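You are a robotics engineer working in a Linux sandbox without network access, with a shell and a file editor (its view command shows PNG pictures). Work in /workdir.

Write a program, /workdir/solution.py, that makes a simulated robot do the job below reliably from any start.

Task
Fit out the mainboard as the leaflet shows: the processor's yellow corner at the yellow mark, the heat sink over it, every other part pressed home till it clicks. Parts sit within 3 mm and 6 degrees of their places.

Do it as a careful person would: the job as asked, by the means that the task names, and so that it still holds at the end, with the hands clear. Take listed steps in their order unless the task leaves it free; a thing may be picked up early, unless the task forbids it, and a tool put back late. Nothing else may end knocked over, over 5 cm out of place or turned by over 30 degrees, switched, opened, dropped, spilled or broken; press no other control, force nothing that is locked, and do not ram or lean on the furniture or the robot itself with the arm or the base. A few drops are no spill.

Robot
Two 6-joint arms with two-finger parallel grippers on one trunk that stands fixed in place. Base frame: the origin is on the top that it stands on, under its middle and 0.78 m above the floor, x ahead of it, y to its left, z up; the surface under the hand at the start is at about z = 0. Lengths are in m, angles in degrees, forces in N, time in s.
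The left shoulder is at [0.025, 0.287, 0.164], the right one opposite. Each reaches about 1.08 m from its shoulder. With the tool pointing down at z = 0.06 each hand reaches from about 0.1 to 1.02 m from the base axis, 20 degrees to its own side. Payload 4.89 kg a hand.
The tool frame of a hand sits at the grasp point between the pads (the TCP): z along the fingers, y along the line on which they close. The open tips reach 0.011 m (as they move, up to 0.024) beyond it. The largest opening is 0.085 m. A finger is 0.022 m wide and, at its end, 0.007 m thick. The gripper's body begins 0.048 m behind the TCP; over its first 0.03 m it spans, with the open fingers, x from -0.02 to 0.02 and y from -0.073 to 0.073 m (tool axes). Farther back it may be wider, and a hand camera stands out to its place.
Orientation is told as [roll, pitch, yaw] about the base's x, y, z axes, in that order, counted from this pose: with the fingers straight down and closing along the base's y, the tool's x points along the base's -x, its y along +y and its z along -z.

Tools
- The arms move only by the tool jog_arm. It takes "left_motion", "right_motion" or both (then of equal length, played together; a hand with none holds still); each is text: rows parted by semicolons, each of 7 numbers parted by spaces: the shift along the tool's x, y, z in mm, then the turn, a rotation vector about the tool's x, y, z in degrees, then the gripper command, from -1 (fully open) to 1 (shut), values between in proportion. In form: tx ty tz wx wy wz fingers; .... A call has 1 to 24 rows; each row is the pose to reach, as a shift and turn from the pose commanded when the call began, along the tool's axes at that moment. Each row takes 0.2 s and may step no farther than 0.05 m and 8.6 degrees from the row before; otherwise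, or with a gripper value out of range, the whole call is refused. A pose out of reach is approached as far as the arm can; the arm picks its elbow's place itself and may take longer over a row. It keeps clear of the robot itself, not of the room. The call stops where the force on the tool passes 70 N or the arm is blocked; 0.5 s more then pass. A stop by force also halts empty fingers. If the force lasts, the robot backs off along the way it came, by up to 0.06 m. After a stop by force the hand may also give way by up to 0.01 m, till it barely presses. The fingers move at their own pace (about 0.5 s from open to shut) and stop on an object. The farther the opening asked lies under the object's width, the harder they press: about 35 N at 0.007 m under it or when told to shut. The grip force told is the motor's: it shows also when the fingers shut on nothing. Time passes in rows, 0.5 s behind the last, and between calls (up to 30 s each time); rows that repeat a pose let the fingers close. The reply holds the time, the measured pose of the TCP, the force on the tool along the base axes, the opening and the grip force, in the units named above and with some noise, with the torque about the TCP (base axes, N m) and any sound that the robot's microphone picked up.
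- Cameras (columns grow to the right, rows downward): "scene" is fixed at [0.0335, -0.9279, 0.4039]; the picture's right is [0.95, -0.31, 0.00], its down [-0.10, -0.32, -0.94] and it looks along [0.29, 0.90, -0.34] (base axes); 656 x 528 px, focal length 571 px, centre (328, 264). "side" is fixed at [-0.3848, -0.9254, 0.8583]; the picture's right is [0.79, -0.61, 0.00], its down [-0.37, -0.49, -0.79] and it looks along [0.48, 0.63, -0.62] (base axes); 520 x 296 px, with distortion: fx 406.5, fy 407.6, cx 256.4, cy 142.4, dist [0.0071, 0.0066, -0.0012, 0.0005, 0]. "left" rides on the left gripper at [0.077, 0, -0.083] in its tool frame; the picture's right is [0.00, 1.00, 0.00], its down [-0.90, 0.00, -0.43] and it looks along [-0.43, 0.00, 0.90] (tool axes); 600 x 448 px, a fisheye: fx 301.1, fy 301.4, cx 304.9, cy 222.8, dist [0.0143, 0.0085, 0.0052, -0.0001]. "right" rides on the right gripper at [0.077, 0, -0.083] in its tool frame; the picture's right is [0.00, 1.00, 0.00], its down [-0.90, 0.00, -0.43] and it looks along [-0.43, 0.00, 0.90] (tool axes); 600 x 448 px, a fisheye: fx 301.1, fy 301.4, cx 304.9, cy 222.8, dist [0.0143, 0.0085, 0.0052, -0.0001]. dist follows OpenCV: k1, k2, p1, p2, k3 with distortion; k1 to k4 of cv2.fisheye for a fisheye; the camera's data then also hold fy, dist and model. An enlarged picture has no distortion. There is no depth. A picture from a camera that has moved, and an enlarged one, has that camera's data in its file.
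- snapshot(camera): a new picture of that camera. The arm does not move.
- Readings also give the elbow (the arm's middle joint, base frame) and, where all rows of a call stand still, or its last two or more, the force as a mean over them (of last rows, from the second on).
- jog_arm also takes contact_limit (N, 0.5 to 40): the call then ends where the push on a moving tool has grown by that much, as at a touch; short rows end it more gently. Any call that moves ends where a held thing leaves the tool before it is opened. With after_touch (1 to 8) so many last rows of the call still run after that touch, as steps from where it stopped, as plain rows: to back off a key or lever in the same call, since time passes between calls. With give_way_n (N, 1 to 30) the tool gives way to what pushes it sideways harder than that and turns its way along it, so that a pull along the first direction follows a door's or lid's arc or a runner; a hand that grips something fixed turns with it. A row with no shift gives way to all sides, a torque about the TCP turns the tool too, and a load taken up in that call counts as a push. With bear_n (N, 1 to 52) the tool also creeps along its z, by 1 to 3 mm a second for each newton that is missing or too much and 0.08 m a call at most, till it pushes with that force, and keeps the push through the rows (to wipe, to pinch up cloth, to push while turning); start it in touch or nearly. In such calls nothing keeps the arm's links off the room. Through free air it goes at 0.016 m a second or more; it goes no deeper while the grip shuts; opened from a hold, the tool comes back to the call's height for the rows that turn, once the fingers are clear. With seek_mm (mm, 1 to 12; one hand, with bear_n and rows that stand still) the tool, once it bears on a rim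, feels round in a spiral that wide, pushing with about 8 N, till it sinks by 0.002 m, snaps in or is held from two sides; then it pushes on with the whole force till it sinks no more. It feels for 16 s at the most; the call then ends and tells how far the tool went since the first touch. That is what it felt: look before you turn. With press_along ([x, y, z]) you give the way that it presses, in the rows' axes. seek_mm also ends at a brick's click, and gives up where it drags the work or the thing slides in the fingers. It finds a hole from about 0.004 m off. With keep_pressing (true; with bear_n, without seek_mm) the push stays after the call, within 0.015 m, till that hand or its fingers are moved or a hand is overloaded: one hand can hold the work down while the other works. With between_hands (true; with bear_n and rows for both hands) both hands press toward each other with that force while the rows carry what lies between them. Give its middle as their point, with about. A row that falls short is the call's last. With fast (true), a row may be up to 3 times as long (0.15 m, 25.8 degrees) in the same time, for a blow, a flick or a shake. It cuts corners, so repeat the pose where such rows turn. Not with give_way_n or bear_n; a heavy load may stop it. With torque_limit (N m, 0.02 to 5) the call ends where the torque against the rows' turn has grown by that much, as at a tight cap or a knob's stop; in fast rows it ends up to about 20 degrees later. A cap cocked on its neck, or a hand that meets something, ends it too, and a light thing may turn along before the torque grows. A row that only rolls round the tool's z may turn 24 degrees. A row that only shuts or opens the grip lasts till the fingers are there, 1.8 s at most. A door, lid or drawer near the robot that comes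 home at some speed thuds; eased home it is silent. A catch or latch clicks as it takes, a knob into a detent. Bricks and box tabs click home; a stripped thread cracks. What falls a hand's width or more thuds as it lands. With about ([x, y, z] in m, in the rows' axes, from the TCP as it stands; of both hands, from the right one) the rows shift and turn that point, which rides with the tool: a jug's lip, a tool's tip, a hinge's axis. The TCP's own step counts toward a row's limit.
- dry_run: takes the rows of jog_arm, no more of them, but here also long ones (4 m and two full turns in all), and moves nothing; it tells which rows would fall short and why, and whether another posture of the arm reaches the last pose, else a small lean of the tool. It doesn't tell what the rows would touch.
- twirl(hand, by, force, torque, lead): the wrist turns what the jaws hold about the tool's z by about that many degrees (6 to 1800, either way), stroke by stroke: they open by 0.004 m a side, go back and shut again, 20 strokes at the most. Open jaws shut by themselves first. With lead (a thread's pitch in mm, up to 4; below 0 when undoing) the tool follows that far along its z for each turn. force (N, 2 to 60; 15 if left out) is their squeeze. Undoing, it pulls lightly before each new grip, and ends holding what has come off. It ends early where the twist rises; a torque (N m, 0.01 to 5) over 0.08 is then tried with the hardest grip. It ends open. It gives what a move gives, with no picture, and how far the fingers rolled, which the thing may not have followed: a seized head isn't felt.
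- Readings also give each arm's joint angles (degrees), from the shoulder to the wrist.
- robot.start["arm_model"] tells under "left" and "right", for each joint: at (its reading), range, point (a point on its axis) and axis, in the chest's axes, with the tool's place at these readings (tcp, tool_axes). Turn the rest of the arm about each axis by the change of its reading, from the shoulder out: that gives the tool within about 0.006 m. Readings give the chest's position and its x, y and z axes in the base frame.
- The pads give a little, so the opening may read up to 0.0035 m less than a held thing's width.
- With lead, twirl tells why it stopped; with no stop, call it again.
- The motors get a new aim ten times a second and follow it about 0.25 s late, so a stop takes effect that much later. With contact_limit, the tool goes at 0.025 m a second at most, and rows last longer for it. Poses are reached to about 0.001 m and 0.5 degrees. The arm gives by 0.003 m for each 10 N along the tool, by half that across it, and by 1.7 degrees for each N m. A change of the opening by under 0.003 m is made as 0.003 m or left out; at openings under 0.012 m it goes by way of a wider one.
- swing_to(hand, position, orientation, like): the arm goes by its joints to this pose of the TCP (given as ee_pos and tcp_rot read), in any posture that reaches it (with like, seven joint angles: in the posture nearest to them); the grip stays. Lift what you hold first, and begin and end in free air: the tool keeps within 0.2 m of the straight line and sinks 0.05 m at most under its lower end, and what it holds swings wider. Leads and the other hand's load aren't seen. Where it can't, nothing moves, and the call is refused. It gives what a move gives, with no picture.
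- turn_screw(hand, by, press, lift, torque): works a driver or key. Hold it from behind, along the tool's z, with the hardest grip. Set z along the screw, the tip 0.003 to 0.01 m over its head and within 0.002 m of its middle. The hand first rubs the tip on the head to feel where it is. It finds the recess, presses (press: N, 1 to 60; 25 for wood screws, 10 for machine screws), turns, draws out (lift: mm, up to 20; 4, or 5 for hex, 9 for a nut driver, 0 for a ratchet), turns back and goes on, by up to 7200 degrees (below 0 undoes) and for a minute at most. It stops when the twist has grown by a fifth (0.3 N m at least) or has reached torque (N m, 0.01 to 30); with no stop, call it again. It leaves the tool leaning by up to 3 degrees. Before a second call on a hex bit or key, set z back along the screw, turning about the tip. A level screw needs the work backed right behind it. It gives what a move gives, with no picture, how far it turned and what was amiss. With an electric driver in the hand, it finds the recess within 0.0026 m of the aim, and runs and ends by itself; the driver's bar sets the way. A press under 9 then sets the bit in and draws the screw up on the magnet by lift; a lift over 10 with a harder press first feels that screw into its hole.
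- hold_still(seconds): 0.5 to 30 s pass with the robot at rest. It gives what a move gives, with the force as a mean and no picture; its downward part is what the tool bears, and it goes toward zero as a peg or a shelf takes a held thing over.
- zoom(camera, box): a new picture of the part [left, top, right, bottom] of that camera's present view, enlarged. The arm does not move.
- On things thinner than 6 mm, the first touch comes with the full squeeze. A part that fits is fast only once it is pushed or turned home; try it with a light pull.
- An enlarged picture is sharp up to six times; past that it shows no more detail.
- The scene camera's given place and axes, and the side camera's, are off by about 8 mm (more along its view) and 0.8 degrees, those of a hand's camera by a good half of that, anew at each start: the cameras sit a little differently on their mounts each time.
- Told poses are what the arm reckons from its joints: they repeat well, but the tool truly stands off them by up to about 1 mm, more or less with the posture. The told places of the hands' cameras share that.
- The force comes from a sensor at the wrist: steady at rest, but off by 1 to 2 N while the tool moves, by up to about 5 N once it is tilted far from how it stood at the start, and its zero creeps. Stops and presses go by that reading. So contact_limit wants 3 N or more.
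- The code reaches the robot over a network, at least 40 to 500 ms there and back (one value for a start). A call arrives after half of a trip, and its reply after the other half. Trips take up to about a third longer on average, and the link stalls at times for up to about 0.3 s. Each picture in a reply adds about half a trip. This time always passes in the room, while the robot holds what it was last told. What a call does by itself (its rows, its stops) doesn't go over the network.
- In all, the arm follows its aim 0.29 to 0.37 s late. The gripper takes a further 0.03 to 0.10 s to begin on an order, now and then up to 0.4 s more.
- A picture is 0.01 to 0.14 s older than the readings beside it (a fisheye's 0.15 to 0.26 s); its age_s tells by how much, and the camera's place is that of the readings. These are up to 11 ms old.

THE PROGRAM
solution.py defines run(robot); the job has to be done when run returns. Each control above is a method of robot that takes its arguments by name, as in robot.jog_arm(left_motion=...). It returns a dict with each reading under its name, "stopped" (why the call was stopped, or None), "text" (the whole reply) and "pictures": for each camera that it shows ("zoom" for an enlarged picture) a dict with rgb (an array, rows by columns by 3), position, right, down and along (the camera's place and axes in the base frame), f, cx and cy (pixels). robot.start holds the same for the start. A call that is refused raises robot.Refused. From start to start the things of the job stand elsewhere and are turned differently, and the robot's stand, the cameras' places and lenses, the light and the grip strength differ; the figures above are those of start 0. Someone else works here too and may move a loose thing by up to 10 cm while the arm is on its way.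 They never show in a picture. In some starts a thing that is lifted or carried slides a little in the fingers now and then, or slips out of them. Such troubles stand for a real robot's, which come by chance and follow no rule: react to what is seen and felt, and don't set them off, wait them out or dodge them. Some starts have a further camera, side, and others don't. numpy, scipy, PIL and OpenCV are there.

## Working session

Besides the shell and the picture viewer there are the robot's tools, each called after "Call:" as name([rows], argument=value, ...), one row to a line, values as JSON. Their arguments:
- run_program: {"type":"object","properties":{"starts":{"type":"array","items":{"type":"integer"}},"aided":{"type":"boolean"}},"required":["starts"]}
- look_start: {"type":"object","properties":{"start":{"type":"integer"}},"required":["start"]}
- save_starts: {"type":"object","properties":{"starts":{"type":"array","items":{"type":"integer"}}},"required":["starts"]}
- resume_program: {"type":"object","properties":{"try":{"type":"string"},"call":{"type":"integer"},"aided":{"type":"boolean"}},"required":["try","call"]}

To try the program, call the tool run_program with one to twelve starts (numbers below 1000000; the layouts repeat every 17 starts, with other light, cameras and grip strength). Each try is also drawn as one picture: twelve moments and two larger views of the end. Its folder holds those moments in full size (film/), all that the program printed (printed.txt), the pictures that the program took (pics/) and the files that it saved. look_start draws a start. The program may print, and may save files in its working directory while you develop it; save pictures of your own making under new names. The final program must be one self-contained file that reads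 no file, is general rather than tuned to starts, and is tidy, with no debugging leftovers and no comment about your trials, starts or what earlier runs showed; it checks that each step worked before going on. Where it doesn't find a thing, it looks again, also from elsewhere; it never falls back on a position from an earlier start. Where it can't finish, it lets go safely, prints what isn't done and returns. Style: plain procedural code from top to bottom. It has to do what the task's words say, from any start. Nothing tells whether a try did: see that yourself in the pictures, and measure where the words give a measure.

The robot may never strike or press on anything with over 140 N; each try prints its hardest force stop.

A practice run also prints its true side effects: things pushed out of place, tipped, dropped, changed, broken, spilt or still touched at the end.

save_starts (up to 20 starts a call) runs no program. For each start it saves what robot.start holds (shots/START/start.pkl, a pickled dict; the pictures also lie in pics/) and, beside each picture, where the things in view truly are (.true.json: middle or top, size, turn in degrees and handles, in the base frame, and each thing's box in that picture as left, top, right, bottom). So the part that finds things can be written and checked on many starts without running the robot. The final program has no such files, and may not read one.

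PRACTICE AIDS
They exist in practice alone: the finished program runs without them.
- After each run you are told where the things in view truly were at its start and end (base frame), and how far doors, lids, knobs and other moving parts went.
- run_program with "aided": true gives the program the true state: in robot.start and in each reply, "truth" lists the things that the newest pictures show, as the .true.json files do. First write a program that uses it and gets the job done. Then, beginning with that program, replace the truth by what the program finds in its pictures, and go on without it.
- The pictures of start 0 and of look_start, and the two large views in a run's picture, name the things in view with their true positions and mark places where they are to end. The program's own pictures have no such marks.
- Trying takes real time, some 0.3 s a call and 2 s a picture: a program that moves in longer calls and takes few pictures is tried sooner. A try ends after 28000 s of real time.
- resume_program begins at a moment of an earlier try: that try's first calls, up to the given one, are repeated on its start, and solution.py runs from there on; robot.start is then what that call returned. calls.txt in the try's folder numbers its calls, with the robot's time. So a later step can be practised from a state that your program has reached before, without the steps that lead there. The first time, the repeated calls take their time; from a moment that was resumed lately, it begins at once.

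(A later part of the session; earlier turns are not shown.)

```bash
cd /workdir; cat src/a_geom.py src/c_arm.py src/d_things.py
```

```text
"""Fits out the mainboard as its leaflet shows.

Lengths are in mm, angles in degrees, poses are 4 x 4 matrices in the base frame.
"""
from functools import cache

import cv2
import numpy as np
from scipy.optimize import least_squares
from scipy.spatial import ConvexHull, cKDTree
from scipy.spatial.transform import Rotation

# ---------------------------------------------------------------- poses

EX, EY, EZ = np.eye(3)


def unit(v):
    v = np.asarray(v, float)
    return v / (np.linalg.norm(v, axis=-1, keepdims=True) + 1e-12)


def shift(x=0.0, y=0.0, z=0.0):
    pose = np.eye(4)
    pose[:3, 3] = x, y, z
    return pose


def turn(axis, degrees):
    pose = np.eye(4)
    pose[:3, :3] = Rotation.from_rotvec(unit(axis) * degrees, degrees=True).as_matrix()
    return pose


def frame(origin, x_axis, z_axis):
    """The pose with this z axis, and its x axis as near to the given one as can be."""
    z = unit(z_axis)
    x = unit(x_axis - z * (z @ x_axis))
    pose = shift(*origin)
    pose[:3, :3] = np.column_stack([x, np.cross(z, x), z])
    return pose


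def inverse(pose):
    back = np.eye(4)
    back[:3, :3] = pose[:3, :3].T
    back[:3, 3] = -pose[:3, :3].T @ pose[:3, 3]
    return back


def apply(pose, points):
    return np.asarray(points, float) @ pose[:3, :3].T + pose[:3, 3]


def from_step(step):
    """The pose for a shift (mm) and a rotation vector (degrees)."""
    pose = shift(*step[:3])
    pose[:3, :3] = Rotation.from_rotvec(step[3:], degrees=True).as_matrix()
    return pose


def to_step(pose):
    return np.r_[pose[:3, 3], Rotation.from_matrix(pose[:3, :3]).as_rotvec(degrees=True)]


def angle_between(a, b):
    return np.degrees(np.arccos(np.clip(unit(a) @ unit(b), -1, 1)))


def heading(v):
    return np.degrees(np.arctan2(v[1], v[0]))


def wrapped(degrees, period=360.0):
    return (degrees + period / 2) % period - period / 2


# ---------------------------------------------------------------- shapes made of convex pieces


def box(x0, x1, y0, y1, z0, z1):
    return np.array([[x, y, z] for x in (x0, x1) for y in (y0, y1) for z in (z0, z1)], float)


def block(x, y, length, width, z0, z1):
    return box(x - length / 2, x + length / 2, y - width / 2, y + width / 2, z0, z1)


def cone(r0, r1, z0, z1, x=0.0, y=0.0, sides=24):
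    a = np.arange(sides) * 2 * np.pi / sides
    return np.vstack([np.c_[x + r * np.cos(a), y + r * np.sin(a), np.full(sides, z)] for r, z in ((r0, z0), (r1, z1))])


def prism(outline, z0, z1):
    return np.array([[x, y, z] for x, y in outline for z in (z0, z1)], float)


def make_shape(pieces, spacing=1.0):
    """Lists each convex piece's planes, and points along its edges with the normals of the two faces there."""
    corners = np.vstack(pieces)
    planes, rows, first = [], [], 0
    for number, piece in enumerate(pieces):
        hull = ConvexHull(piece)
        planes.append(np.unique(hull.equations.round(5), axis=0))
        for a, neighbours in enumerate(hull.neighbors):
            for k, b in enumerate(neighbours):
                n1, n2 = hull.equations[a, :3], hull.equations[b, :3]
                if b > a and n1 @ n2 < 0.9999:
                    i, j = np.delete(hull.simplices[a], k)
                    count = max(1, round(np.linalg.norm(piece[i] - piece[j]) / spacing))
                    rows += [[first + i, first + j, (n + 0.5) / count, number, *n1, *n2] for n in range(count)]
        first += len(piece)
    rows = np.array(rows)
    ends, share = rows[:, :2].astype(int), rows[:, 2:3]
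    start, stop = corners[ends[:, 0]], corners[ends[:, 1]]
    return dict(pieces=pieces, corners=corners, planes=planes, ends=ends, share=share, piece=rows[:, 3].astype(int),
                points=start + share * (stop - start), along=unit(stop - start), n1=rows[:, 4:7], n2=rows[:, 7:10])


def entry_depth(planes, origins, rays):
    """How far along each ray it enters a convex piece; infinite where it misses."""
    slope = rays @ planes[:, :3].T
    height = origins @ planes[:, :3].T + planes[:, 3]
    t = -height / np.where(np.abs(slope) < 1e-9, 1e-9, slope)
    enter = np.where(slope < 0, t, -np.inf).max(axis=1)
    leave = np.where(slope > -1e-9, t, np.inf).min(axis=1)
    return np.where((enter < leave) & (leave > 0), enter, np.inf)


def hidden(shape, pose, points, eye):
    """Which of these points the shape hides from the eye."""
    back = inverse(pose)
    points, eye = apply(back, points), apply(back, eye)
    blocked = np.zeros(len(points), bool)
    for planes in shape["planes"]:
        blocked |= entry_depth(planes, points, eye - points) < 1
    return blocked


# ---------------------------------------------------------------- solids, to keep things clear of each other
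# A solid is a box, rounded out by a radius, in one row: middle, three axes, half sizes, radius.


def solid(x0, x1, y0, y1, z0, z1, radius=0.0):
    low, high = np.array([x0, y0, z0], float), np.array([x1, y1, z1], float)
    return np.r_[(low + high) / 2, np.eye(3).ravel(), np.abs(high - low) / 2, radius]


def post(x, y, length, width, top, foot=0.0):
    return solid(x - length / 2, x + length / 2, y - width / 2, y + width / 2, foot, top)


def rod(a, b, radius):
    axes = frame(a, np.array([0.6, 0.7, 0.4]), b - a)[:3, :3].T
    return np.r_[(a + b) / 2, axes.ravel(), 0, 0, np.linalg.norm(b - a) / 2, radius]


def carried(pose, solids):
    solids = np.array(solids, float).reshape(-1, 16)
    solids[:, :3] = apply(pose, solids[:, :3])
    solids[:, 3:12] = (solids[:, 3:12].reshape(-1, 3, 3) @ pose[:3, :3].T).reshape(-1, 9)
    return solids


def grown(solids, by):
    return solids + by * np.eye(16)[15]


def extents(solids):
    """How far each solid reaches from its middle along x, y and z."""
    return np.einsum("nij,ni->nj", np.abs(solids[:, 3:12].reshape(-1, 3, 3)), solids[:, 12:15]) + solids[:, 15:]


def gap(first, second, enough=30.0):
    """The least distance between two sets of solids (rather too small than too large), up to enough."""
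    apart = second[None, :, :3] - first[:, None, :3]
    i, j = np.nonzero((np.abs(apart) - extents(first)[:, None] - extents(second)[None] < enough).all(axis=2))
    if len(i) == 0:
        return enough
    a, b, apart = first[i], second[j], apart[i, j]
    axes_a, axes_b = a[:, 3:12].reshape(-1, 3, 3), b[:, 3:12].reshape(-1, 3, 3)
    own = np.concatenate([axes_a, axes_b], axis=1)
    lines = np.concatenate([own, np.cross(axes_a[:, :, None], axes_b[:, None]).reshape(-1, 9, 3), apart[:, None],
                            apart[:, None] - own * (own @ apart[:, :, None])], axis=1)
    lines = unit(lines + 1e-7)
    widths = np.abs(lines @ own.transpose(0, 2, 1)) @ np.c_[a[:, 12:15], b[:, 12:15]][:, :, None]
    spaces = (np.abs(lines @ apart[:, :, None]) - widths)[:, :, 0].max(axis=1) - a[:, 15] - b[:, 15]
    return min(enough, spaces.min())


def behind(solids, points, eye):
    """Which of these points the solids hide from the eye."""
    if len(solids) == 0 or len(points) == 0:
        return np.zeros(len(points), bool)
    sight = rod(eye, points.mean(axis=0), np.linalg.norm(points - points.mean(axis=0), axis=1).max())
    nearest = np.clip((solids[:, :3] - sight[:3]) @ sight[9:12], -sight[14], sight[14])[:, None] * sight[9:12] + sight[:3]
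    solids = solids[np.linalg.norm(solids[:, :3] - nearest, axis=1) < np.linalg.norm(solids[:, 12:], axis=1) * 1.5 + sight[15]]
    axes, half = solids[:, 3:12].reshape(-1, 3, 3), np.maximum(solids[:, 12:15] + 0.85 * solids[:, 15:] - 0.4, 0)
    origin = np.einsum("nij,nj->ni", axes, eye - solids[:, :3])
    way = ((points - eye) @ axes.reshape(-1, 3).T).reshape(len(points), -1, 3) + 1e-9
    middle, spread = -origin / way, half / np.abs(way)
    enter, leave = (middle - spread).max(axis=2), (middle + spread).min(axis=2)
    return ((enter < leave) & (enter > 0) & (enter < 1)).any(axis=1)


# ---------------------------------------------------------------- the arms

HANDS = ("right", "left")
OTHER = dict(left="right", right="left")
MIRROR = dict(right=np.eye(4), left=np.diag([1.0, -1, 1, 1]))
SHOULDER = np.array([60.0, -420, 164])  # of the right arm; the left one is its mirror image
UPPER_ARM, FOREARM, WRIST_OFFSET, WRIST, TOOL_LENGTH = 426.2, 392.0, 134.0, 100.0, 242.1
JOINT_RANGE = np.array([[-165, 165], [-90, 107], [12, 158], [-60, 265], [22, 158], [-173, 173]])
DOWN = turn(EY, 180)
WIDEST = 85.0


def joints_for(hand, tool):
    """The joint angles for this pose of the tool, or None where it is out of reach."""
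    tool = MIRROR[hand] @ tool
    x, z = tool[:3, 0], tool[:3, 2]
    wrist = tool[:3, 3] - TOOL_LENGTH * z - SHOULDER
    radius = np.hypot(wrist[0], wrist[1])
    if radius < WRIST_OFFSET + 25:
        return None
    q1 = np.arctan2(wrist[1], wrist[0]) - np.arcsin(WRIST_OFFSET / radius)
    out, side = np.array([np.cos(q1), np.sin(q1), 0]), np.array([-np.sin(q1), np.cos(q1), 0])
    back = unit(np.cross(side, z))
    ahead, up = (wrist + WRIST * back) @ out, (wrist + WRIST * back)[2]
    bend = (ahead ** 2 + up ** 2 - UPPER_ARM ** 2 - FOREARM ** 2) / (2 * UPPER_ARM * FOREARM)
    if abs(bend) > 1:
        return None
    q3 = np.arccos(bend)
    q2 = np.arctan2(ahead, up) - np.arctan2(FOREARM * np.sin(q3), UPPER_ARM + FOREARM * bend)
    q = np.degrees([q1, q2, q3, q2 + q3 + np.arctan2(-back[2], -back @ out), np.arccos(np.clip(side @ z, -1, 1)),
                    np.arctan2(np.cross(back, x) @ z, back @ x)])
    q[0] = wrapped(q[0])
    return q if (q > JOINT_RANGE[:, 0]).all() and (q < JOINT_RANGE[:, 1]).all() else None


def arm_at(hand, q):
    """The tool's pose at these joint angles, and the links as solids, from the shoulder outward."""
    q1, q2, q3, q4, q5, q6 = np.radians(q)
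    out, side = np.array([np.cos(q1), np.sin(q1), 0]), np.array([-np.sin(q1), np.cos(q1), 0])
    elbow = SHOULDER + UPPER_ARM * (np.sin(q2) * out + np.cos(q2) * EZ)
    joint = elbow + FOREARM * (np.sin(q2 + q3) * out + np.cos(q2 + q3) * EZ)
    back = -np.cos(q4 - q2 - q3) * out - np.sin(q4 - q2 - q3) * EZ
    wrist = joint + WRIST_OFFSET * side - WRIST * back
    z = np.cos(q5) * side + np.sin(q5) * np.cross(back, side)
    x = np.cos(q6) * back + np.sin(q6) * np.cross(z, back)
    flip = np.diag(MIRROR[hand])[:3]
    links = [(SHOULDER, SHOULDER + 160 * side, 62), (SHOULDER + 138 * side, elbow + 138 * side, 52),
             (elbow, elbow + 160 * side, 62), (elbow, joint, 45),
             (joint - 15 * side, joint + WRIST_OFFSET * side, 44), (wrist + 125 * back, wrist, 44),
             (wrist - 25 * z, wrist + 70 * z, 44)]
    return (frame(flip * (wrist + TOOL_LENGTH * z), flip * x, flip * z),
            np.array([rod(flip * a, flip * b, radius) for a, b, radius in links]))


def tip_ahead(opening):
    """How far the finger tips reach beyond the TCP."""
    return np.sqrt(57.15 ** 2 - (opening / 2 - 6) ** 2) - 33.15


@cache
def finger_solids(narrow, wide):
    """The room that the fingers take, in the tool's frame, while they go from one opening to the other."""
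    inner, outer, tip, root = narrow / 2, wide / 2, tip_ahead(narrow), tip_ahead(wide) - 37
    solids = []
    for side in (-1, 1):
        solids += [solid(-half, half, side * inner, side * (outer + thick), back, front) for half, thick, back, front in
                   ((11, 6.5, root, tip), (7.3, 13, root, tip - 5), (17, 31, root - 20, tip - 37))]
        joint, knuckle = np.array([0, side * (outer + 24), root - 10]), np.array([0, side * (52 + wide / 7), -64 - wide / 4])
        solids += [*carried(frame(joint, EX, knuckle - joint), solid(-17, 17, -10, 10, 0, np.linalg.norm(knuckle - joint) + 9))]
    return np.array(solids)


HAND_BODY = np.array([solid(-21, 21, -46, 46, -92, -48), solid(-30, 30, -34, 34, -135, -85, 10),
                      solid(-56, -35, -25, 25, -120, -82), solid(38, 92, -20, 20, -122, -84, 4)])
FOOT = np.array([rod(SHOULDER * [1, s, 0], SHOULDER * [1, s, z], radius)
                 for s in (-1, 1) for z, radius in ((0.05, 78), (1.1, 63))])

OWN_ROOM = 10.0  # how far the robot keeps from itself, at the least

# ---------------------------------------------------------------- talking to the robot

now = dict(clicks=0)  # the robot, its newest reply, the hand at work, and how many clicks have been heard
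commanded = {}  # by hand: the pose last commanded, and how many readings bear it out
opening_asked = dict(left=WIDEST, right=WIDEST)
held = dict(left=None, right=None)  # a thing's name, and its pose in the tool's frame
grip_width, grip_edges = {}, {}  # by hand: the opening on the thing held, and the edges that it showed then
link_room = np.array([[14.0], [36], [30], [22], [18]])  # how far the links keep from things, from the elbow outward
riders = {}  # by name: the pose in the tool's frame of a thing that is stuck to the one held


def tool_of(hand):
    pose = shift(*np.array(now["reply"][hand + "_ee_pos"]) * 1000)
    pose[:3, :3] = Rotation.from_euler("xyz", now["reply"][hand + "_tcp_rot"], degrees=True).as_matrix()
    return pose @ DOWN


def joints_of(hand):
    return np.delete(np.array(now["reply"][hand + "_joint angles"], float), 2)


def opening_of(hand):
    return now["reply"][hand + "_width"] * 1000


def call(control, **arguments):
    """Uses one of the robot's controls, and counts the clicks that it hears. A pop is a click undone."""
    reply = getattr(now["robot"], control)(**arguments)
    sounds = " ".join(text for text in reply["text"].splitlines() if text.startswith("heard"))
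    now["clicks"] += sounds.count("snap") - sounds.count("pop")
    return reply


def rows_text(hand, poses):
    """The rows for these poses. Their turns run on past half a circle without a jump."""
    rows, last = [], np.zeros(3)
    for pose in poses:
        step = to_step(inverse(aim_of(hand)) @ pose)
        last = min((step[3:], step[3:] - 360 * unit(step[3:])), key=lambda turned: np.linalg.norm(turned - last))
        rows.append([*step[:3], *last, np.clip(1 - 2 * opening_asked[hand] / WIDEST, -1, 1)])
    return {hand + "_motion": "; ".join(" ".join(f"{number:.3f}" for number in row) for row in rows)}


def robot_agrees(hand, poses):
    """Asks the robot whether it would follow this path to its end."""
    some = [poses[n] for n in np.unique(np.linspace(0, len(poses) - 1, 24).round().astype(int))]
    try:
        return "fall short" not in call("dry_run", **rows_text(hand, some))["text"]
    except now["robot"].Refused:
        return True


def jog(hand, poses, opening=None, **options):
    """Leads the tool through these poses, a row each. Gives why it was stopped, or None.

    Rows count from the commanded pose. That isn't told, so it is reckoned along and drawn toward the readings.
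    After a load on the arm it may be well off; a plain move that misses by a little is then made good.
    """
    if opening is not None:
        opening_asked[hand] = opening
    may_mend = not options
    while poses:
        aim, readings = commanded.get(hand, (tool_of(hand), 1))
        steps = [to_step(inverse(aim) @ pose) for pose in poses[:24]]
        steps = steps[:next((n for n, step in enumerate(steps) if np.linalg.norm(step[3:]) > 160), 24)]
        now["reply"] = call("jog_arm", **rows_text(hand, poses[:len(steps)]), **options)
        aim, poses = poses[len(steps) - 1], poses[len(steps):]
        miss = to_step(inverse(aim) @ tool_of(hand))
        if now["reply"]["stopped"] or "bear_n" in options or np.abs(miss).max() > 2:
            commanded[hand] = tool_of(hand), 1
        elif np.abs(steps).max() > 1:
            commanded[hand] = between(aim, tool_of(hand), 1 / (readings + 1)), min(readings + 1, 4)
        missed_by = max(np.linalg.norm(miss[:3]), 2 * np.linalg.norm(miss[3:]))
        if "blocked" in (now["reply"]["stopped"] or ""):
            link_room[:] += 15
        may_mend = may_mend and np.linalg.norm(now["reply"][hand + "_wrist_force"]) < 10
        if now["reply"]["stopped"] or missed_by > (25 if may_mend else 6):
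            return now["reply"]["stopped"] or "fell short"
        if missed_by > 6:
            DEBUG("note", "mending", hand, miss)
            poses, may_mend = line(tool_of(hand), aim, 15) + poses, False
    return None


def aim_of(hand):
    return commanded.get(hand, (tool_of(hand), 1))[0]


def between(start, goal, share):
    return start @ from_step(to_step(inverse(start) @ goal) * share)


def line(start, goal, stride=40.0):
    step = to_step(inverse(start) @ goal)
    count = int(max(np.linalg.norm(step[:3]) / stride, np.linalg.norm(step[3:]) / 7)) + 1
    return [between(start, goal, (n + 1) / count) for n in range(count)]


def slide(hand, goal, stride=20.0, **options):
    return jog(hand, line(aim_of(hand), goal, stride), **options)


def set_fingers(hand, opening):
    return jog(hand, [aim_of(hand)], opening)


# ---------------------------------------------------------------- what the things look like
# A part's frame has its origin in the middle of what it rests on when it is fitted, and z up.
# The board's frame has its origin on the bench under the processor's socket, x toward the regulators' seats.

QUARTERS = [turn(EZ, 90 * n) for n in range(4)]
HALVES = QUARTERS[::2]
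CORNERS = [(x, y) for x in (-1, 1) for y in (-1, 1)]


def moved(pose, pieces):
    return [apply(pose, piece) for piece in pieces]


def finned(length, width, height, count):
    return [block(0, 0, length, width, 0, 2.4)] + [block(0, y, length, 1.5, 2.4, height)
                                                   for y in np.linspace(0.75 - width / 2, width / 2 - 0.75, count)]


def plate(x, y, length, width):
    return np.vstack([block(x, y, length, width, 0, 7), block(x, y, length - 2, width - 2, 7, 8)])


def well(x, y, length, width, foot, top, wall, chamfer=1.5):
    """Four walls round a hole, with a chamfer at its mouth."""
    a, b = length / 2, width / 2
    cut = [(0, foot), (0, top), (wall - chamfer, top), (wall, top - chamfer), (wall, foot)]
    return ([np.array([[x + u, y + s * (b - v), z] for u in (-a, a) for v, z in cut]) for s in (-1, 1)]
            + [np.array([[x + s * (a - v), y + u, z] for u in (wall - b, b - wall) for v, z in cut]) for s in (-1, 1)])


def corner_guides(x, y, length, width, foot, top, leg, wall):
    return [box(x + u * length / 2, x + u * (length / 2 - p), y + v * width / 2, y + v * (width / 2 - q), foot, top)
            for u, v in CORNERS for p, q in ((leg, wall), (wall, leg))]


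def bounds(pieces):
    return [solid(*np.c_[piece.min(axis=0), piece.max(axis=0)].ravel()) for piece in pieces]


def kind(pieces, solids=None, **more):
    shape = make_shape(pieces, max(0.8, np.ptp(np.vstack(pieces), axis=0).max() / 90))
    low, high = shape["corners"].min(axis=0), shape["corners"].max(axis=0)
    return dict(shape=shape, solids=np.array(bounds(pieces) if solids is None else solids), middle=(low + high) / 2,
                size=high - low, radius=np.linalg.norm(high - low) / 2, **more)


def card_kind(tab, rear, front, top, cooler):
    """Its gold tab, its plate, its bracket, its cooler and its connector. It lies on bracket and cooler, at a slope."""
    return kind([box(-0.8, 0.8, -tab / 2, tab / 2, 0, 9), box(-0.8, 0.8, rear, front, 9, top),
                 box(-15, 2.6, front, front + 2, 5.8, top + 12), box(-11, -0.8, -cooler / 2, cooler / 2, 17, top - 4.2),
                 box(-12.6, -0.8, front - 16, front, 19.7, 36)], tab=tab, top=top, front=front, bare=(rear + 10, cooler / 2 + 13),
                slope=np.degrees(4 / (front + cooler / 2)))


MEMORY_ROWS = (-66, -88, 66, 88)
CAPACITORS = [(-57, y) for y in range(-42, 43, 12)] + [(-140, -50), (-140, 10), (-120, 20), (-120, 30)]
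CELL_CLIPS = [piece for n in range(4) for piece in
              moved(shift(-129, -26) @ turn(EZ, 45 + 90 * n), [box(10.4, 13.2, -2.5, 2.5, 12, 20)])]
SEAT_GUIDES = (corner_guides(0, 0, 44.2, 44.2, 17, 20, 10, 2.5) + corner_guides(-115, -80, 39, 39, 12, 18, 7, 2)
               + corner_guides(65, -26, 19.1, 47.1, 12, 18, 7, 2) + corner_guides(65, 26, 19.1, 47.1, 12, 18, 7, 2))
BOARD_FITTINGS = ([block(0, 0, 44.2, 44.2, 12, 16.8), block(-115, -80, 31, 30, 12, 14)]
                  + [block(65, y, 11, 38, 12, 14) for y in (-26, 26)]
                  + [block(-78, y, 6, 7, 12, 24) for y in MEMORY_ROWS]
                  + [cone(2.5, 2.5, 12, 32, 0, y, 12) for y in (-40, 40)] + [cone(8.5, 8.5, 12, 17, -129, -26)])
BOARD_WELLS = ([(40 * u, 40 * v, 10, 10, 12, 21.4, 2.65) for u, v in CORNERS] + [(-91, -46, 11.6, 11.6, 12, 19, 3.05)]
               + [(-5, y, 139.6, 7.7, 12, 21, 2.8) for y in MEMORY_ROWS]
               + [(-95, 47, 8.2, 91, 12, 22, 3), (-135, 72, 8.2, 41, 12, 22, 3)])
HOLDER_WELLS = [(19, -4, 8.2, 91, 8, 16.5, 3), (-19, 10, 8.2, 41, 8, 16.5, 3)]
RACK_WELLS = [(0, y, 139.6, 7.7, 8, 16, 2.8) for y in (-40.5, -13.5, 13.5, 40.5)]
TRAY_WELLS = [(100, y, 11.4, 11.4, 8, 17.2, 3.35) for y in (4, -32, -68, -104)] + [(100, -143.8, 12.1, 12.1, 8, 14.6, 3.27)]


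def fixture_kind(pieces, wells, more_solids=()):
    return kind(pieces + [piece for row in wells for piece in well(*row)],
                bounds(pieces) + [post(*row[:4], row[5]) for row in wells] + list(more_solids))


KINDS = {
    "processor": kind([block(0, 0, 37.5, 37.5, 0, 1.2), block(0, 0, 36.4, 29, 1.2, 4.4),
                       prism([(-17.5, 13.5), (-6, 13.5), (-17.5, 2)], 4.4, 4.5)]),
    "regulator heat sink": kind(finned(14, 42, 24, 11), [post(0, 0, 14, 42, 24)]),
    "chipset heat sink": kind(finned(34, 34, 18, 9), [post(0, 0, 34, 34, 18)]),
    "beeper": kind([cone(7, 7, 0, 11.2), cone(7, 6.2, 11.2, 12), cone(4.55, 4.55, 12, 12.05), cone(2.4, 2.4, -4.5, 0),
                    cone(1.6, 2.4, -5.5, -4.5)], [post(0, 0, 14, 14, 12), post(0, 0, 4.8, 4.8, 0, -5.5)]),
    "coin cell": kind([cone(10, 10, 0, 3.2)]),
    "memory stick": kind([block(0, 0, 133, 1.3, 0, 9), box(-66.5, -46.3, -2.6, 2.6, 9, 35.6), box(-46.3, 66.5, -2.6, 2.6, 9, 35.6)]
                         + [block(12 * n - 35.7, 0, 2.1, 4, 35.6, 35.7) for n in range(8)],
                         [post(0, 0, 133, 1.3, 9), post(0, 0, 133, 5.2, 35.6, 9)]),
    "round heat sink": kind([prism([(u * p, v * q) for u, v in CORNERS for p, q in ((48, 43), (46.5, 46.5), (43, 48))], 0, 3),
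                             block(0, 0, 55.8, 55.8, 27, 30), cone(12, 12, 30, 30.1)]
                            + corner_guides(0, 0, 55.8, 55.8, 30, 35, 12, 2.4)
                            + [cone(2.9, 2.9, 3, 3.05, x, y, 12) for x in (-40, 0, 40) for y in (-40, 40)],
                            [post(0, 0, 96, 96, 3), post(0, 0, 55.8, 55.8, 30)]
                            + bounds(corner_guides(0, 0, 55.8, 55.8, 30, 35, 12, 2.4))),
    "push pin": kind([cone(7, 7, 10, 23.2), cone(7, 6.2, 23.2, 24), cone(5.5, 7, 8, 10), cone(5.5, 5.5, 0, 8),
                      cone(2, 2, -7, 0), cone(1.1, 2, -8.5, -7)],
                     [post(0, 0, 14, 14, 24), post(0, 0, 4, 4, 0, -8.5)]),
    "fan": kind([block(0, 0, 50, 50, 0, 15), cone(23, 23, 15, 15.05), cone(9, 9, 15, 15.1)], [post(0, 0, 50, 50, 15)]),
    "blue card": card_kind(84, -68.3, 78.3, 58, 67.4),
    "yellow card": card_kind(34, -35.8, 53, 54, 24.2),
    "board": fixture_kind([box(-162, 92, -138, 154, 0, 8)] + BOARD_FITTINGS + SEAT_GUIDES + CELL_CLIPS
                          + [block(0, 0, 34, 34, 16.8, 17), cone(4, 4, 17, 17.1, -129, -26, 12),
                             prism([(-34, 34), (-18, 34), (-34, 18)], 12, 12.8)], BOARD_WELLS,
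                          [solid(-150, 80, -114, 130, 0, 12), solid(-64, 73, 108, 132, 0, 38),
                           solid(-66, -12, -115, -104, 0, 27), *[post(x, y, 7, 7, 22) for x, y in CAPACITORS],
                           *[post(-5, y, 140, 7, 21) for y in (-99, -77, 77, 99)],
                           *[post(x, y, 26, 26, 17) for x in (-144, 74) for y in (-109, 125)]]),
    "tray": fixture_kind([plate(45.5, -68, 155, 200)], TRAY_WELLS, [post(0, 0, 28, 28, 14.8), post(0, -58, 14, 14, 14.8)]),
    "rack": fixture_kind([plate(0, 0, 156, 112)], RACK_WELLS),
    "holder": fixture_kind([plate(0, 0, 80, 176)], HOLDER_WELLS),
    "leaflet": kind([box(0, 192, -208, 208, 0, 1.5), apply(turn(EY, 26), box(0, 1.5, -208, 208, 0, 315))],
                    [*carried(turn(EY, 25), solid(0, 16, -208, 208, 0, 325)), solid(0, 192, -208, 208, 0, 2),
                     solid(100, 192, -170, 170, 0, 200)]),
}
ROOM = np.array([solid(-150, 1200, -1500, 1200, -50, 0), solid(-45, 45, -45, 45, 0, 130, 10), solid(-90, -90, 0, 0, 0, 450, 45),
                 solid(800, 1500, -1500, 1200, 0, 700)])
NEXT_STATION = np.array([solid(150, 800, -1500, -585, 0, 130), solid(520, 800, -1500, -640, 0, 300)])  # y from the board
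LEAFLET_ZONE = carried(shift(530) @ turn(EY, 24), solid(0, 250, -350, 350, 0, 335))  # kept clear of till it is found

things = {}  # by name: kind and pose
fitted = {}  # by a part's name: its step of the job


def solids_of(name):
    return carried(things[name]["pose"], KINDS[things[name]["kind"]]["solids"])


def middle_of(name):
    return apply(things[name]["pose"], KINDS[things[name]["kind"]]["middle"])


def arm_solids(hand, q, working_end):
    tool, links = arm_at(hand, q)
    return np.vstack([links, carried(tool, HAND_BODY), carried(tool, working_end)])


def in_hand(name):
    return name in riders or any(load and load[0] == name for load in held.values())


def on_bench(but=()):
    """The solids of the arms' feet and of all things that aren't in a hand."""
    return np.vstack([FOOT] + [solids_of(name) for name in things if name not in but and not in_hand(name)])


def standing_about(but=()):
    """All solids that an arm has to keep clear of, apart from the arms."""
    next_station = carried(shift(y=things["board"]["pose"][1, 3] if "board" in things else 0), NEXT_STATION)
    return np.vstack([ROOM, next_station, grown(FOOT, OWN_ROOM), on_bench(but)] + [LEAFLET_ZONE] * ("leaflet" not in things))
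```

```bash
cd /workdir; cat src/e_move.py src/g_plan.py
```

```text
# ---------------------------------------------------------------- getting about

LOW_THINGS = np.array([solid(-150, 1200, -1500, 1200, -50, 30)])  # where things may lie that haven't been seen
ASIDE, BEHIND = np.array([-60, -18, 95, 77, 90]), np.array([-162, 5, 65, 70, 90])  # postures of a waiting arm


def arm_room(hand, tool, around):
    """By how much the arm keeps clear of these solids, of itself and of its joints' ends; below 0 where it doesn't."""
    q = joints_for(hand, tool)
    if q is None:
        return -99.0
    links, body = arm_at(hand, q)[1], carried(tool, HAND_BODY)
    outer = np.vstack([body, carried(tool, finger_solids(WIDEST, WIDEST)), links[4:]])
    return min(gap(body, around) - 5, gap(grown(links[2:], link_room), around), gap(body, links[3:5]) - 5,
               gap(outer, np.vstack([links[:2], FOOT])) - OWN_ROOM, 2 * np.abs(q[:, None] - JOINT_RANGE).min() - 8)


def working_end(hand):
    """The fingers and what they hold, as solids in the tool's frame."""
    fingers = finger_solids(*sorted((opening_of(hand), max(opening_of(hand), opening_asked[hand]))))
    loads = [held[hand], *riders.items()] if held[hand] else []
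    return np.vstack([fingers] + [carried(pose, KINDS[things[name]["kind"]]["solids"]) for name, pose in loads])


def sweep(hand, start, goal, straight):
    """Poses from start to goal along which the joints turn evenly: on a straight line, or round the arm's base."""
    first, last = joints_for(hand, start), joints_for(hand, goal)
    if first is None or last is None:
        return None
    base = apply(MIRROR[hand], SHOULDER)
    a, b = start[:3, 3] - base, goal[:3, 3] - base
    poses = []
    for share in np.linspace(0, 1, 61):
        pose = arm_at(hand, first + share * (last - first))[0]
        way = a + share * (b - a)
        if not straight:
            way[:2] = (pose[:3, 3] - base)[:2]
        pose[:3, 3] = base + way
        poses.append(pose)
    return poses


def paced(poses, stride):
    """Rows along this path that start and end gently."""
    steps = [to_step(inverse(a) @ b) for a, b in zip(poses, poses[1:])]
    run = np.cumsum([0] + [max(np.linalg.norm(s[:3]) / stride, np.linalg.norm(s[3:]) / 7.5) + 1e-9 for s in steps])
    marks = np.linspace(0, run[-1], int(run[-1]) + 2)[1:-1] if run[-1] < 2 else np.linspace(0.5, run[-1] - 0.5, int(run[-1]) + 1)
    places = np.interp(marks, run, np.arange(len(poses)))
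    return [between(poses[int(n)], poses[int(n) + 1], n % 1) for n in places] + [poses[-1]]


def path_is_clear(hand, poses, around):
    """The working end may begin and end close to things, but has to keep well clear of them on the way."""
    end = working_end(hand)
    own = np.vstack([around, LOW_THINGS])
    at_ends = [gap(carried(pose, end), own) for pose in (poses[0], poses[-1])]
    least = min(0.0, *(arm_room(hand, pose, around) - 0.5 for pose in (poses[0], poses[-1])))
    joints = [joints_for(hand, pose) for pose in poses]
    if any(q is None for q in joints) or np.abs(np.diff(joints, axis=0)).max() > 25:
        return False
    for pose, q in zip(poses, joints):
        if arm_room(hand, pose, around) < least:
            return False
        need = min(12, *(room - 0.5 + 0.3 * np.linalg.norm((pose - at)[:2, 3])
                         for room, at in zip(at_ends, (poses[0], poses[-1]))))
        if gap(carried(pose, end), np.vstack([own, arm_at(hand, q)[1][:2]])) < need:
            return False
    return True


def leg(hand, start, goal, around, before=()):
    """Rows that follow those before from one pose up, across and down to another, as low as is safe; else None."""
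    for height in (0, 70, 100, 140, 190, 260, 340, 420):
        if height == 0 or height > min(start[2, 3], goal[2, 3]):
            up, over = (shift(z=max(0, height - pose[2, 3])) @ pose for pose in (start, goal))
            for straight in (True, False):
                across = sweep(hand, up, over, straight)
                poses = [start, *line(start, up), *across[1:-1], over, *line(over, goal)] if across else None
                if poses and path_is_clear(hand, [start] + paced(poses, 15), around):
                    rows = [*before, *paced(poses, 30 if held[hand] else 45)]
                    if robot_agrees(hand, rows):
                        return rows
    return None


def route(hand, goal):
    """Rows that lead the tool to the goal, if need be by way of a posture with the arm drawn in."""
    other = arm_solids(OTHER[hand], joints_of(OTHER[hand]), working_end(OTHER[hand]))
    start, around = aim_of(hand), np.vstack([standing_about(), grown(other, OWN_ROOM)])
    if arm_room(hand, goal, around) < -3:
        return None
    rows, last = leg(hand, start, goal, around), joints_for(hand, goal)
    for swing, wrist in ((10, last[5]), (last[0], last[5]), (-30, joints_of(hand)[5]), (35, 0)):
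        if rows is None:
            via = arm_at(hand, [swing, -18, 103, 85, 90, wrist])[0]
            first = leg(hand, start, via, around)
            rows = first and leg(hand, via, goal, around, first)
    return rows


def is_across(hand, pose):
    """Whether this is well on the other arm's side."""
    return (MIRROR[hand] @ pose)[1, 3] > 200


def is_parked(hand, posture):
    return np.abs(joints_of(hand)[:5] - posture).max() < 6


def park(hand, posture):
    """Swings an arm out of the other one's way."""
    if not (held[hand] or is_parked(hand, BEHIND) or is_parked(hand, posture)):
        jog(hand, route(hand, arm_at(hand, [*posture, np.clip(joints_of(hand)[5], -90, 90)])[0]) or [])


def travel(hand, goal, onward=()):
    """Takes the tool through free air to a goal from which it can go on to these poses. Gives why it didn't, or None."""
    if now.get("hand") != hand or is_across(hand, goal):
        park(OTHER[hand], BEHIND if is_across(hand, goal) else ASIDE)
        now["hand"] = hand
    for _ in range(2):
        rows = route(hand, goal)
        if rows and (not onward or robot_agrees(hand, [*rows, *onward])):
            return jog(hand, rows)
        if is_parked(OTHER[hand], BEHIND):
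            break
        park(OTHER[hand], BEHIND)
    return "no way there"


def other_arm(hand):
    """The other arm as solids: as it stands if it holds something, else as far out of this hand's way as it gets."""
    if held[OTHER[hand]]:
        return arm_solids(OTHER[hand], joints_of(OTHER[hand]), finger_solids(*[grip_width[OTHER[hand]]] * 2))
    return arm_at(OTHER[hand], [*BEHIND, 0])[1]


def all_round(hand, but=()):
    """All that this hand has to keep clear of."""
    return np.vstack([standing_about(but), grown(other_arm(hand), OWN_ROOM)])


# ---------------------------------------------------------------- how each part is taken and where it goes

SPINS = [turn(EZ, degrees) for degrees in range(0, 360, 15)]
ALL_ROUND = range(-180, 180, 15)


def pinches(centre, closing, width, face, tilts, depths, offsets=(0,), up=EZ, drawback=0.0):
    """Ways to take a part by two opposite faces, each with a cost that falls as more of the face is under the pads.

    face gives their half sizes, across and up. The tool is tilted about the line on which it closes;
    its tips go past the centre by a depth, and it stands beside it by an offset.
    """
    axes = frame(np.array(centre, float), np.cross(closing, up), up)
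    grid = np.linspace(-0.95, 0.95, 20)
    points = np.array([[u * face[0], 0, v * face[1]] for u in grid for v in grid])
    found = []
    for tilt in tilts:
        way = turn(EY, tilt) @ DOWN
        across, ahead = points @ way[:3, 0], points @ way[:3, 2]
        for depth in depths:
            for offset in offsets:
                inset = np.minimum(11 - np.abs(across - offset), depth - ahead)
                area = 4 * face[0] * face[1] * np.clip(inset / 1.5, 0, 1).mean()
                cost = drawback + 15 / np.sqrt(area + 1e-3) + 0.04 * abs(offset)
                found += [dict(pose=axes @ way @ shift(offset, 0, depth - tip_ahead(width)) @ side, width=width, cost=cost,
                               way=(int(np.argmax(closing)), tilt, n)) for n, side in enumerate(HALVES)
                          if area > min(14, 2 * face[0] * face[1])]
    return found


def card_pinches(name):
    """By its top edge, by its bracket, by its plate on either side of its cooler, and across its height."""
    front, top, tab = (KINDS[name][measure] for measure in ("front", "top", "tab"))
    return (pinches((0, 0, top - 1.5), EX, 3, (30, 1.5), (0,), (1.3,))
            + pinches((-6.2, front + 1, top + 6), EY, 2, (8.8, 6), range(-180, 180, 10), range(0, 8), range(-9, 10), drawback=3)
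            + [grasp for y in KINDS[name]["bare"] for grasp in
               pinches((0, y, top - 6), EX, 1.6, (11, 6), (0, -20, 20, -40, 40), (0, 5), (0, -4, 4), drawback=5)]
            + [grasp for y, foot, drawback in ((0, 0, 3), (-tab / 2 - 14, 9, 4), (tab / 2 + 14, 9, 4)) for grasp in
               pinches((0, y, (foot + top) / 2), EZ, top - foot, (10, 0.8), (0, 180), (1.5, 2.5, 5, 8), up=EX, drawback=drawback)])


STEPS = (0, -3, 3, -5, 5, -7, 7, -9, 9)
# turns: how the part may be turned and still be the same. entry: how far over its seat it begins to meet it.
# clicks: whether it has to be pressed home. stands: where it can be stood up, if not on the bench.
# short: how far over its seat it is let go, to be pressed home afterwards. lean: how far the tool may lean at its seat.
HANDLING = {
    "processor": dict(turns=[np.eye(4)], entry=3, clicks=False,
                      stands=("tray", [shift(z=14.8) @ quarter for quarter in QUARTERS]),
                      grasps=pinches((0, 0, 2.2), EX, 37.5, (15, 2.2), (0,), (1.9, 1.2))
                      + pinches((0, 0, 2.2), EX, 37.5, (15, 2.2), ALL_ROUND, (-4, -2, 0, 1.2, 3), STEPS, drawback=1)),
    "regulator heat sink": dict(turns=HALVES, entry=4, clicks=True,
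                                grasps=pinches((0, 0, 13), EX, 14, (20, 11), (0, -15, 15), (3, 0, -3))
                                + pinches((0, 0, 12), EX, 14, (20, 11), range(30, 331, 15), (-10, -5, 0), drawback=0.5)
                                + pinches((0, 0, 12), EY, 42, (7, 12), ALL_ROUND, (-3, 0, 3, 5), STEPS, drawback=0.3)),
    "chipset heat sink": dict(turns=HALVES, entry=4, clicks=True,
                              grasps=[grasp for closing in (EY, EX) for grasp in
                                      pinches((0, 0, 9), closing, 34, (17, 9), ALL_ROUND, (-2, 1, 4), (0, -5, 5))]),
    "beeper": dict(turns=SPINS, entry=5.5, clicks=True,
                   stands=("tray", [shift(*TRAY_WELLS[4][:2], 14.6)]),
                   grasps=pinches((0, 0, 6), EY, 14, (2.5, 6), ALL_ROUND, (2, 3, 4, 5), STEPS)
                   + pinches((0, 0, 3.25), EZ, 17.5, (4, 4), (0, -15, 15), (4,), up=EX, drawback=2)),
    "coin cell": dict(turns=SPINS, entry=3.5, clicks=True, short=5.5, stands=("tray", [shift(0, -58, 14.8)]),
                      grasps=pinches((0, 0, 1.6), EY, 20, (8, 1.6), (0,), (1.0, 0.6))
                      + pinches((0, 0, 1.6), EY, 20, (3, 1.6), ALL_ROUND, (1, 2, 3, 4), STEPS, drawback=1)),
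    "memory stick": dict(turns=[np.eye(4)], entry=7, clicks=True,
                         stands=("rack", [shift(*row[:2], 8.2) @ half for row in RACK_WELLS for half in HALVES]),
                         grasps=pinches((0, 0, 24), EY, 5.2, (55, 11.6), (0, -15, 15), (2, -2), (0, -20, 20, -40, 40))
                         + pinches((0, 0, 24), EY, 5.2, (55, 11.6), (0,), (-5.5, -8.6), (0, -30, 30), drawback=1)
                         + [grasp for x in (-52, 0, 52) for depth, drawback in ((1.9, 1.6), (2.5, 1), (5, 1)) for grasp in
                            pinches((x, 0, 17.8), EZ, 35.6, (14, 2.6), (0, 180), (depth,), up=EY, drawback=drawback)]),
    "round heat sink": dict(turns=HALVES, entry=12.5, clicks=False,
                            grasps=[grasp for closing in (EX, EY) for grasp in
                                    pinches((0, 0, 28.5), closing, 55.8, (14, 1.5), (0,), (6,))]),
    "push pin": dict(turns=SPINS, entry=8.5, clicks=True,
                     stands=("tray", [shift(*row[:2], 17.2) for row in TRAY_WELLS[:4]]),
                     grasps=pinches((0, 0, 17), EY, 14, (2.5, 7), ALL_ROUND, (2, 3, 4, 5, 6.5), STEPS)
                     + pinches((0, 0, 7.75), EZ, 32.5, (4, 4), (0, -15, 15), (4,), up=EX, drawback=2)),
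    "fan": dict(turns=QUARTERS, entry=5, clicks=True,
                grasps=pinches((0, 0, 7.5), EY, 50, (20, 7.5), ALL_ROUND, (-1, 2, 4), (0, -5, 5))),
    "blue card": dict(turns=[np.eye(4)], entry=7.7, clicks=True, short=5.5, lean=72, grasps=card_pinches("blue card"),
                      stands=("holder", [shift(*HOLDER_WELLS[0][:2], 8.2) @ half for half in HALVES])),
    "yellow card": dict(turns=[np.eye(4)], entry=7.7, clicks=True, short=5.5, lean=72, grasps=card_pinches("yellow card"),
                        stands=("holder", [shift(*HOLDER_WELLS[1][:2], 8.2) @ half for half in HALVES])),
}

# The leaflet's steps in their order: the part, what it goes on, and its place there.
JOB = ([("processor", "board", shift(0, 0, 17))]
       + [("regulator heat sink", "board", shift(65, y, 14)) for y in (26, -26)]
       + [("chipset heat sink", "board", shift(-115, -80, 14)), ("beeper", "board", shift(-91, -46, 19)),
          ("coin cell", "board", shift(-129, -26, 17))]
       + [("memory stick", "board", shift(-5, y, 14.3)) for y in MEMORY_ROWS]
       + [("round heat sink", "board", shift(0, 0, 21.4))]
       + [("push pin", "round heat sink", shift(x, y, 3)) for x, y in ((40, 40), (-40, -40), (40, -40), (-40, 40))]
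       + [("fan", "round heat sink", shift(0, 0, 30)),
          ("yellow card", "board", shift(-135, 72, 14.5)), ("blue card", "board", shift(-95, 47, 14.3))])


# ---------------------------------------------------------------- planning a move


def lean_costs(poses, grasp, limit, low_camera):
    """For each pose of a part, what it costs that the tool leans, and that its camera is on the low side."""
    lean = np.degrees(np.arccos(np.clip(-poses[:, 2, :3] @ grasp["pose"][:3, 2], -1, 1)))
    dip = np.maximum(0, -poses[:, 2, :3] @ grasp["pose"][:3, 0])
    return np.where(lean <= limit, 1.5 * (lean / limit) ** 2 + low_camera * dip, np.inf)


def fits(name, grasp):
    """Whether the fingers keep clear of the rest of the part in this grasp."""
    if "fits" not in grasp:
        fingers = carried(grasp["pose"], finger_solids(grasp["width"] + 2, grasp["width"] + 6))
        grasp["fits"] = gap(fingers, KINDS[NAMES[name]]["solids"], 1) > 0.9
    return grasp["fits"]


def cheapest_reach(hand, grasp, poses, costs, around, wrist, known, finger_room=0.5):
    """Of these poses of a part, the one at which the hand holds it with most ease: its cost, number and wrist angle."""
    best = (np.inf, None, None)
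    fingers = finger_solids(grasp["width"], grasp["width"] + 4)
    for n in np.argsort(costs):
        if costs[n] >= best[0]:
            break
        tool, key = poses[n] @ grasp["pose"], (hand, n, grasp["way"], *grasp["pose"][:3, 3] // 8)
        if key not in known:
            passed = (tool, tool @ shift(z=-45), shift(z=25) @ tool)
            known[key] = min(arm_room(hand, pose, around) for pose in passed), joints_for(hand, tool)
        room, q = known[key]
        if room >= 0:
            cost = costs[n] + 0.05 * max(0, 15 - room) + abs(q[5] - wrist) / 500
            room = gap(carried(tool, fingers), around, 4) if cost < best[0] else -99
            if room > finger_room and cost + 0.12 * (4 - room) ** 2 < best[0]:
                best = cost + 0.12 * (4 - room) ** 2, n, q[5]
    return best


def plan_move(name, targets, lean_limit, shunned=(), drawbacks=0.0):
    """The best hand and grasp to bring a part to one of these poses, or None.

    shunned lists what has failed: hands, hands with ways to grasp, and None for each time that no plan was found;
    then the fingers may brush other things. Gives the hand, the grasp, how the part's frame is turned for it,
    and the target's number.
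    """
    if len(targets) == 0:
        return None
    handling = HANDLING[things[name]["kind"]]
    starts = things[name]["pose"] @ np.array(handling["turns"])
    targets = shift(z=handling.get("short", 0.7)) @ np.array(targets)
    around = {hand: all_round(hand, [name]) for hand in HANDS}
    ways, leans = {grasp["way"]: grasp for grasp in handling["grasps"]}, {}
    for way, grasp in ways.items():
        at_start, at_end = lean_costs(starts, grasp, 62, 0.2), lean_costs(targets, grasp, lean_limit, 1.5) + drawbacks
        leans[way] = at_start.min() + at_end.min(), at_start, at_end
    awkward = {hand: 0.8 * (hand != now["hand"]) + 1.5 * is_across(hand, starts[0]) + 0.5 * shunned.count(hand) for hand in HANDS}
    options = [(grasp["cost"] + awkward[hand] + 2.0 * failures, hand, grasp)
               for grasp in handling["grasps"] for hand in HANDS if (failures := shunned.count((hand, grasp["way"]))) < 2]
    best, known_starts, known_ends = (np.inf, None), {}, {}
    for cost, hand, grasp in sorted(options, key=lambda option: option[0] + leans[option[2]["way"]][0]):
        least, at_start, at_end = leans[grasp["way"]]
        if cost + least >= best[0]:
            break
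        if not fits(name, grasp):
            continue
        first, start, wrist = cheapest_reach(hand, grasp, starts, at_start, around[hand], joints_of(hand)[5], known_starts,
                                             0.5 - min(2, shunned.count(None)))
        if cost + first + at_end.min() < best[0]:
            second, end, _ = cheapest_reach(hand, grasp, targets, at_end, around[hand], wrist, known_ends)
            if cost + first + second < best[0]:
                best = cost + first + second, (hand, grasp, handling["turns"][start], end)
    return best[1]


def free_spots(name, count=5):
    """Places on the bench with room round them, near the part and the board."""
    radius = KINDS[things[name]["kind"]]["radius"]
    around = standing_about([name])[1:]
    spots = [np.array([x, y, 0.0]) for x in range(160, 661, 25) for y in range(-480, 481, 25)]
    spots.sort(key=lambda spot: np.linalg.norm(spot - middle_of(name)) + 1.2 * np.linalg.norm(spot - middle_of("board")))
    chosen = []
    for spot in spots:
        if len(chosen) < count and all(np.linalg.norm(spot - other) > 70 for other in chosen):
            if gap(rod(spot, spot + 60 * EZ, radius)[None], around) > 24:
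                chosen.append(spot)
    return chosen


def resting_poses(name, attitudes):
    """The part's poses when it is laid on the bench at a free spot, turned in one of these ways."""
    form = KINDS[things[name]["kind"]]
    poses = []
    for spot in free_spots(name):
        for attitude in attitudes:
            centred = attitude @ shift(*-form["middle"])
            lowest = apply(centred, form["shape"]["corners"])[:, 2].min()
            poses += [shift(*spot[:2], -lowest) @ turn(EZ, yaw) @ centred for yaw in range(0, 360, 45)]
    return poses


def placed_on(fixture, places):
    """The poses of these places on a fixture, or on the bench."""
    return (things[fixture]["pose"] if fixture else np.eye(4)) @ np.array(places).reshape(-1, 4, 4)


def free_stands(name):
    """Where the part can be stood upright: on what, and its poses there."""
    handling, own = HANDLING[things[name]["kind"]], KINDS[things[name]["kind"]]["solids"]
    if "stands" not in handling:
        return None, resting_poses(name, [np.eye(4)])
    fixture, places = handling["stands"]
    if fixture not in things:
        return None, []
    around = standing_about([name, fixture])
    return fixture, [place @ spin for place in places for spin in handling["turns"]
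                     if gap(carried(things[fixture]["pose"] @ place, own), around) > 2]


def lying_places(name):
    return None, resting_poses(name, steady_attitudes(name))


def tipping_move(name, shunned):
    """For a part that is upside down: a move that lets it go aslant, so that it falls over the other way; or None."""
    for height in (0, 5, 11) if level_attitude(things[name]["pose"]) is UPSIDE_DOWN else ():
        places = [shift(z=height) @ pose for pose in resting_poses(name, [turn(EY, 60) @ quarter for quarter in QUARTERS])]
        plan = plan_move(name, places, 72, shunned)
        if plan:
            return plan, None, places
    return None


def offers_at(meeting, giver, grasp, grasps, around):
    """The grasps by which the other hand can take a part that is held out in this pose, the best first."""
    tool = meeting @ grasp["pose"]
    if tool[2, 2] > -0.2 or arm_room(giver, tool, around) < 15:
        return []
    arm = arm_solids(giver, joints_for(giver, tool), finger_solids(grasp["width"], grasp["width"]))
    around = np.vstack([around, grown(arm, OWN_ROOM)])
    return [offer for offer in sorted(grasps, key=lambda offer: offer["cost"])
            if offer["way"][:2] == (1, 0) and abs((offer["pose"] - grasp["pose"])[0, 3]) > 65
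            and all(arm_room(OTHER[giver], meeting @ offer["pose"] @ shift(z=-back), around) > 15 for back in (0, 45))]


def plan_hand_over(name):
    """A hand and a grasp by which to hold a part out, the part's pose then, and the other hand's grasps; or None."""
    grasps, pose = HANDLING[things[name]["kind"]]["grasps"], things[name]["pose"][None]
    around = standing_about([name])
    meetings = [shift(x, 0, z) @ quarter @ turn(EX, roll) for x, z in ((330, 130), (280, 190))
                for quarter in HALVES + QUARTERS[1::2] for roll in (45, -45)]
    takings = [(grasp["cost"] + cheapest_reach(hand, grasp, pose, lean_costs(pose, grasp, 62, 0), around, 0, {}, -0.8)[0], hand, grasp)
               for hand in HANDS for grasp in grasps if grasp["width"] > 20 and abs(grasp["pose"][0, 3]) > 20]
    for cost, giver, grasp in sorted(takings, key=lambda taking: taking[0] + 2 * is_across(taking[1], pose[0])):
        for meeting in meetings if cost < np.inf else []:
            offers = offers_at(meeting, giver, grasp, grasps, around)
            if offers:
                return giver, grasp, meeting, offers
    return None


def holds_on(name, hand, pose, around):
    """For each way to grasp a part in this pose, the best grasp of this hand with its cost; the cheapest first."""
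    known, found = {}, {}
    for grasp in sorted(HANDLING[NAMES[name]]["grasps"], key=lambda grasp: grasp["cost"]):
        lean = lean_costs(pose[None], grasp, 62, 0)
        if grasp["way"] not in found and lean < np.inf and fits(name, grasp):
            cost = grasp["cost"] + cheapest_reach(hand, grasp, pose[None], lean, around, 0, known)[0]
            found.update({grasp["way"]: (cost, grasp)} if cost < np.inf else {})
    return sorted(found.values(), key=lambda hold: hold[0])


def plan_parting(name, other):
    """A hand and a grasp by which to hold out a card with another stuck to it, its pose then, and a grasp of the other; or None."""
    pose, stuck = things[name]["pose"], inverse(things[name]["pose"]) @ things[other]["pose"]
    around = standing_about([name, other])
    for hand in sorted(HANDS, key=lambda hand: is_across(hand, pose)):
        for _, grasp in holds_on(name, hand, pose, standing_about([name])):
            for half in HALVES:
                meeting = shift(330, 0, 150) @ half @ turn(EY, -90 * np.sign(pose[2, 0])) @ shift(*-stuck[:3, 3] / 2)
                tool = meeting @ grasp["pose"]
                if (MIRROR[hand] @ tool)[1, 3] < -50 and arm_room(hand, tool, around) > 15:
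                    arm = grown(arm_solids(hand, joints_for(hand, tool), finger_solids(WIDEST, WIDEST)), 3 * OWN_ROOM)
                    in_the_way = np.vstack([around, arm, carried(meeting, KINDS[NAMES[name]]["solids"])])
                    for _, offer in holds_on(other, OTHER[hand], meeting @ stuck, in_the_way):
                        return hand, grasp, meeting, offer
    return None
```

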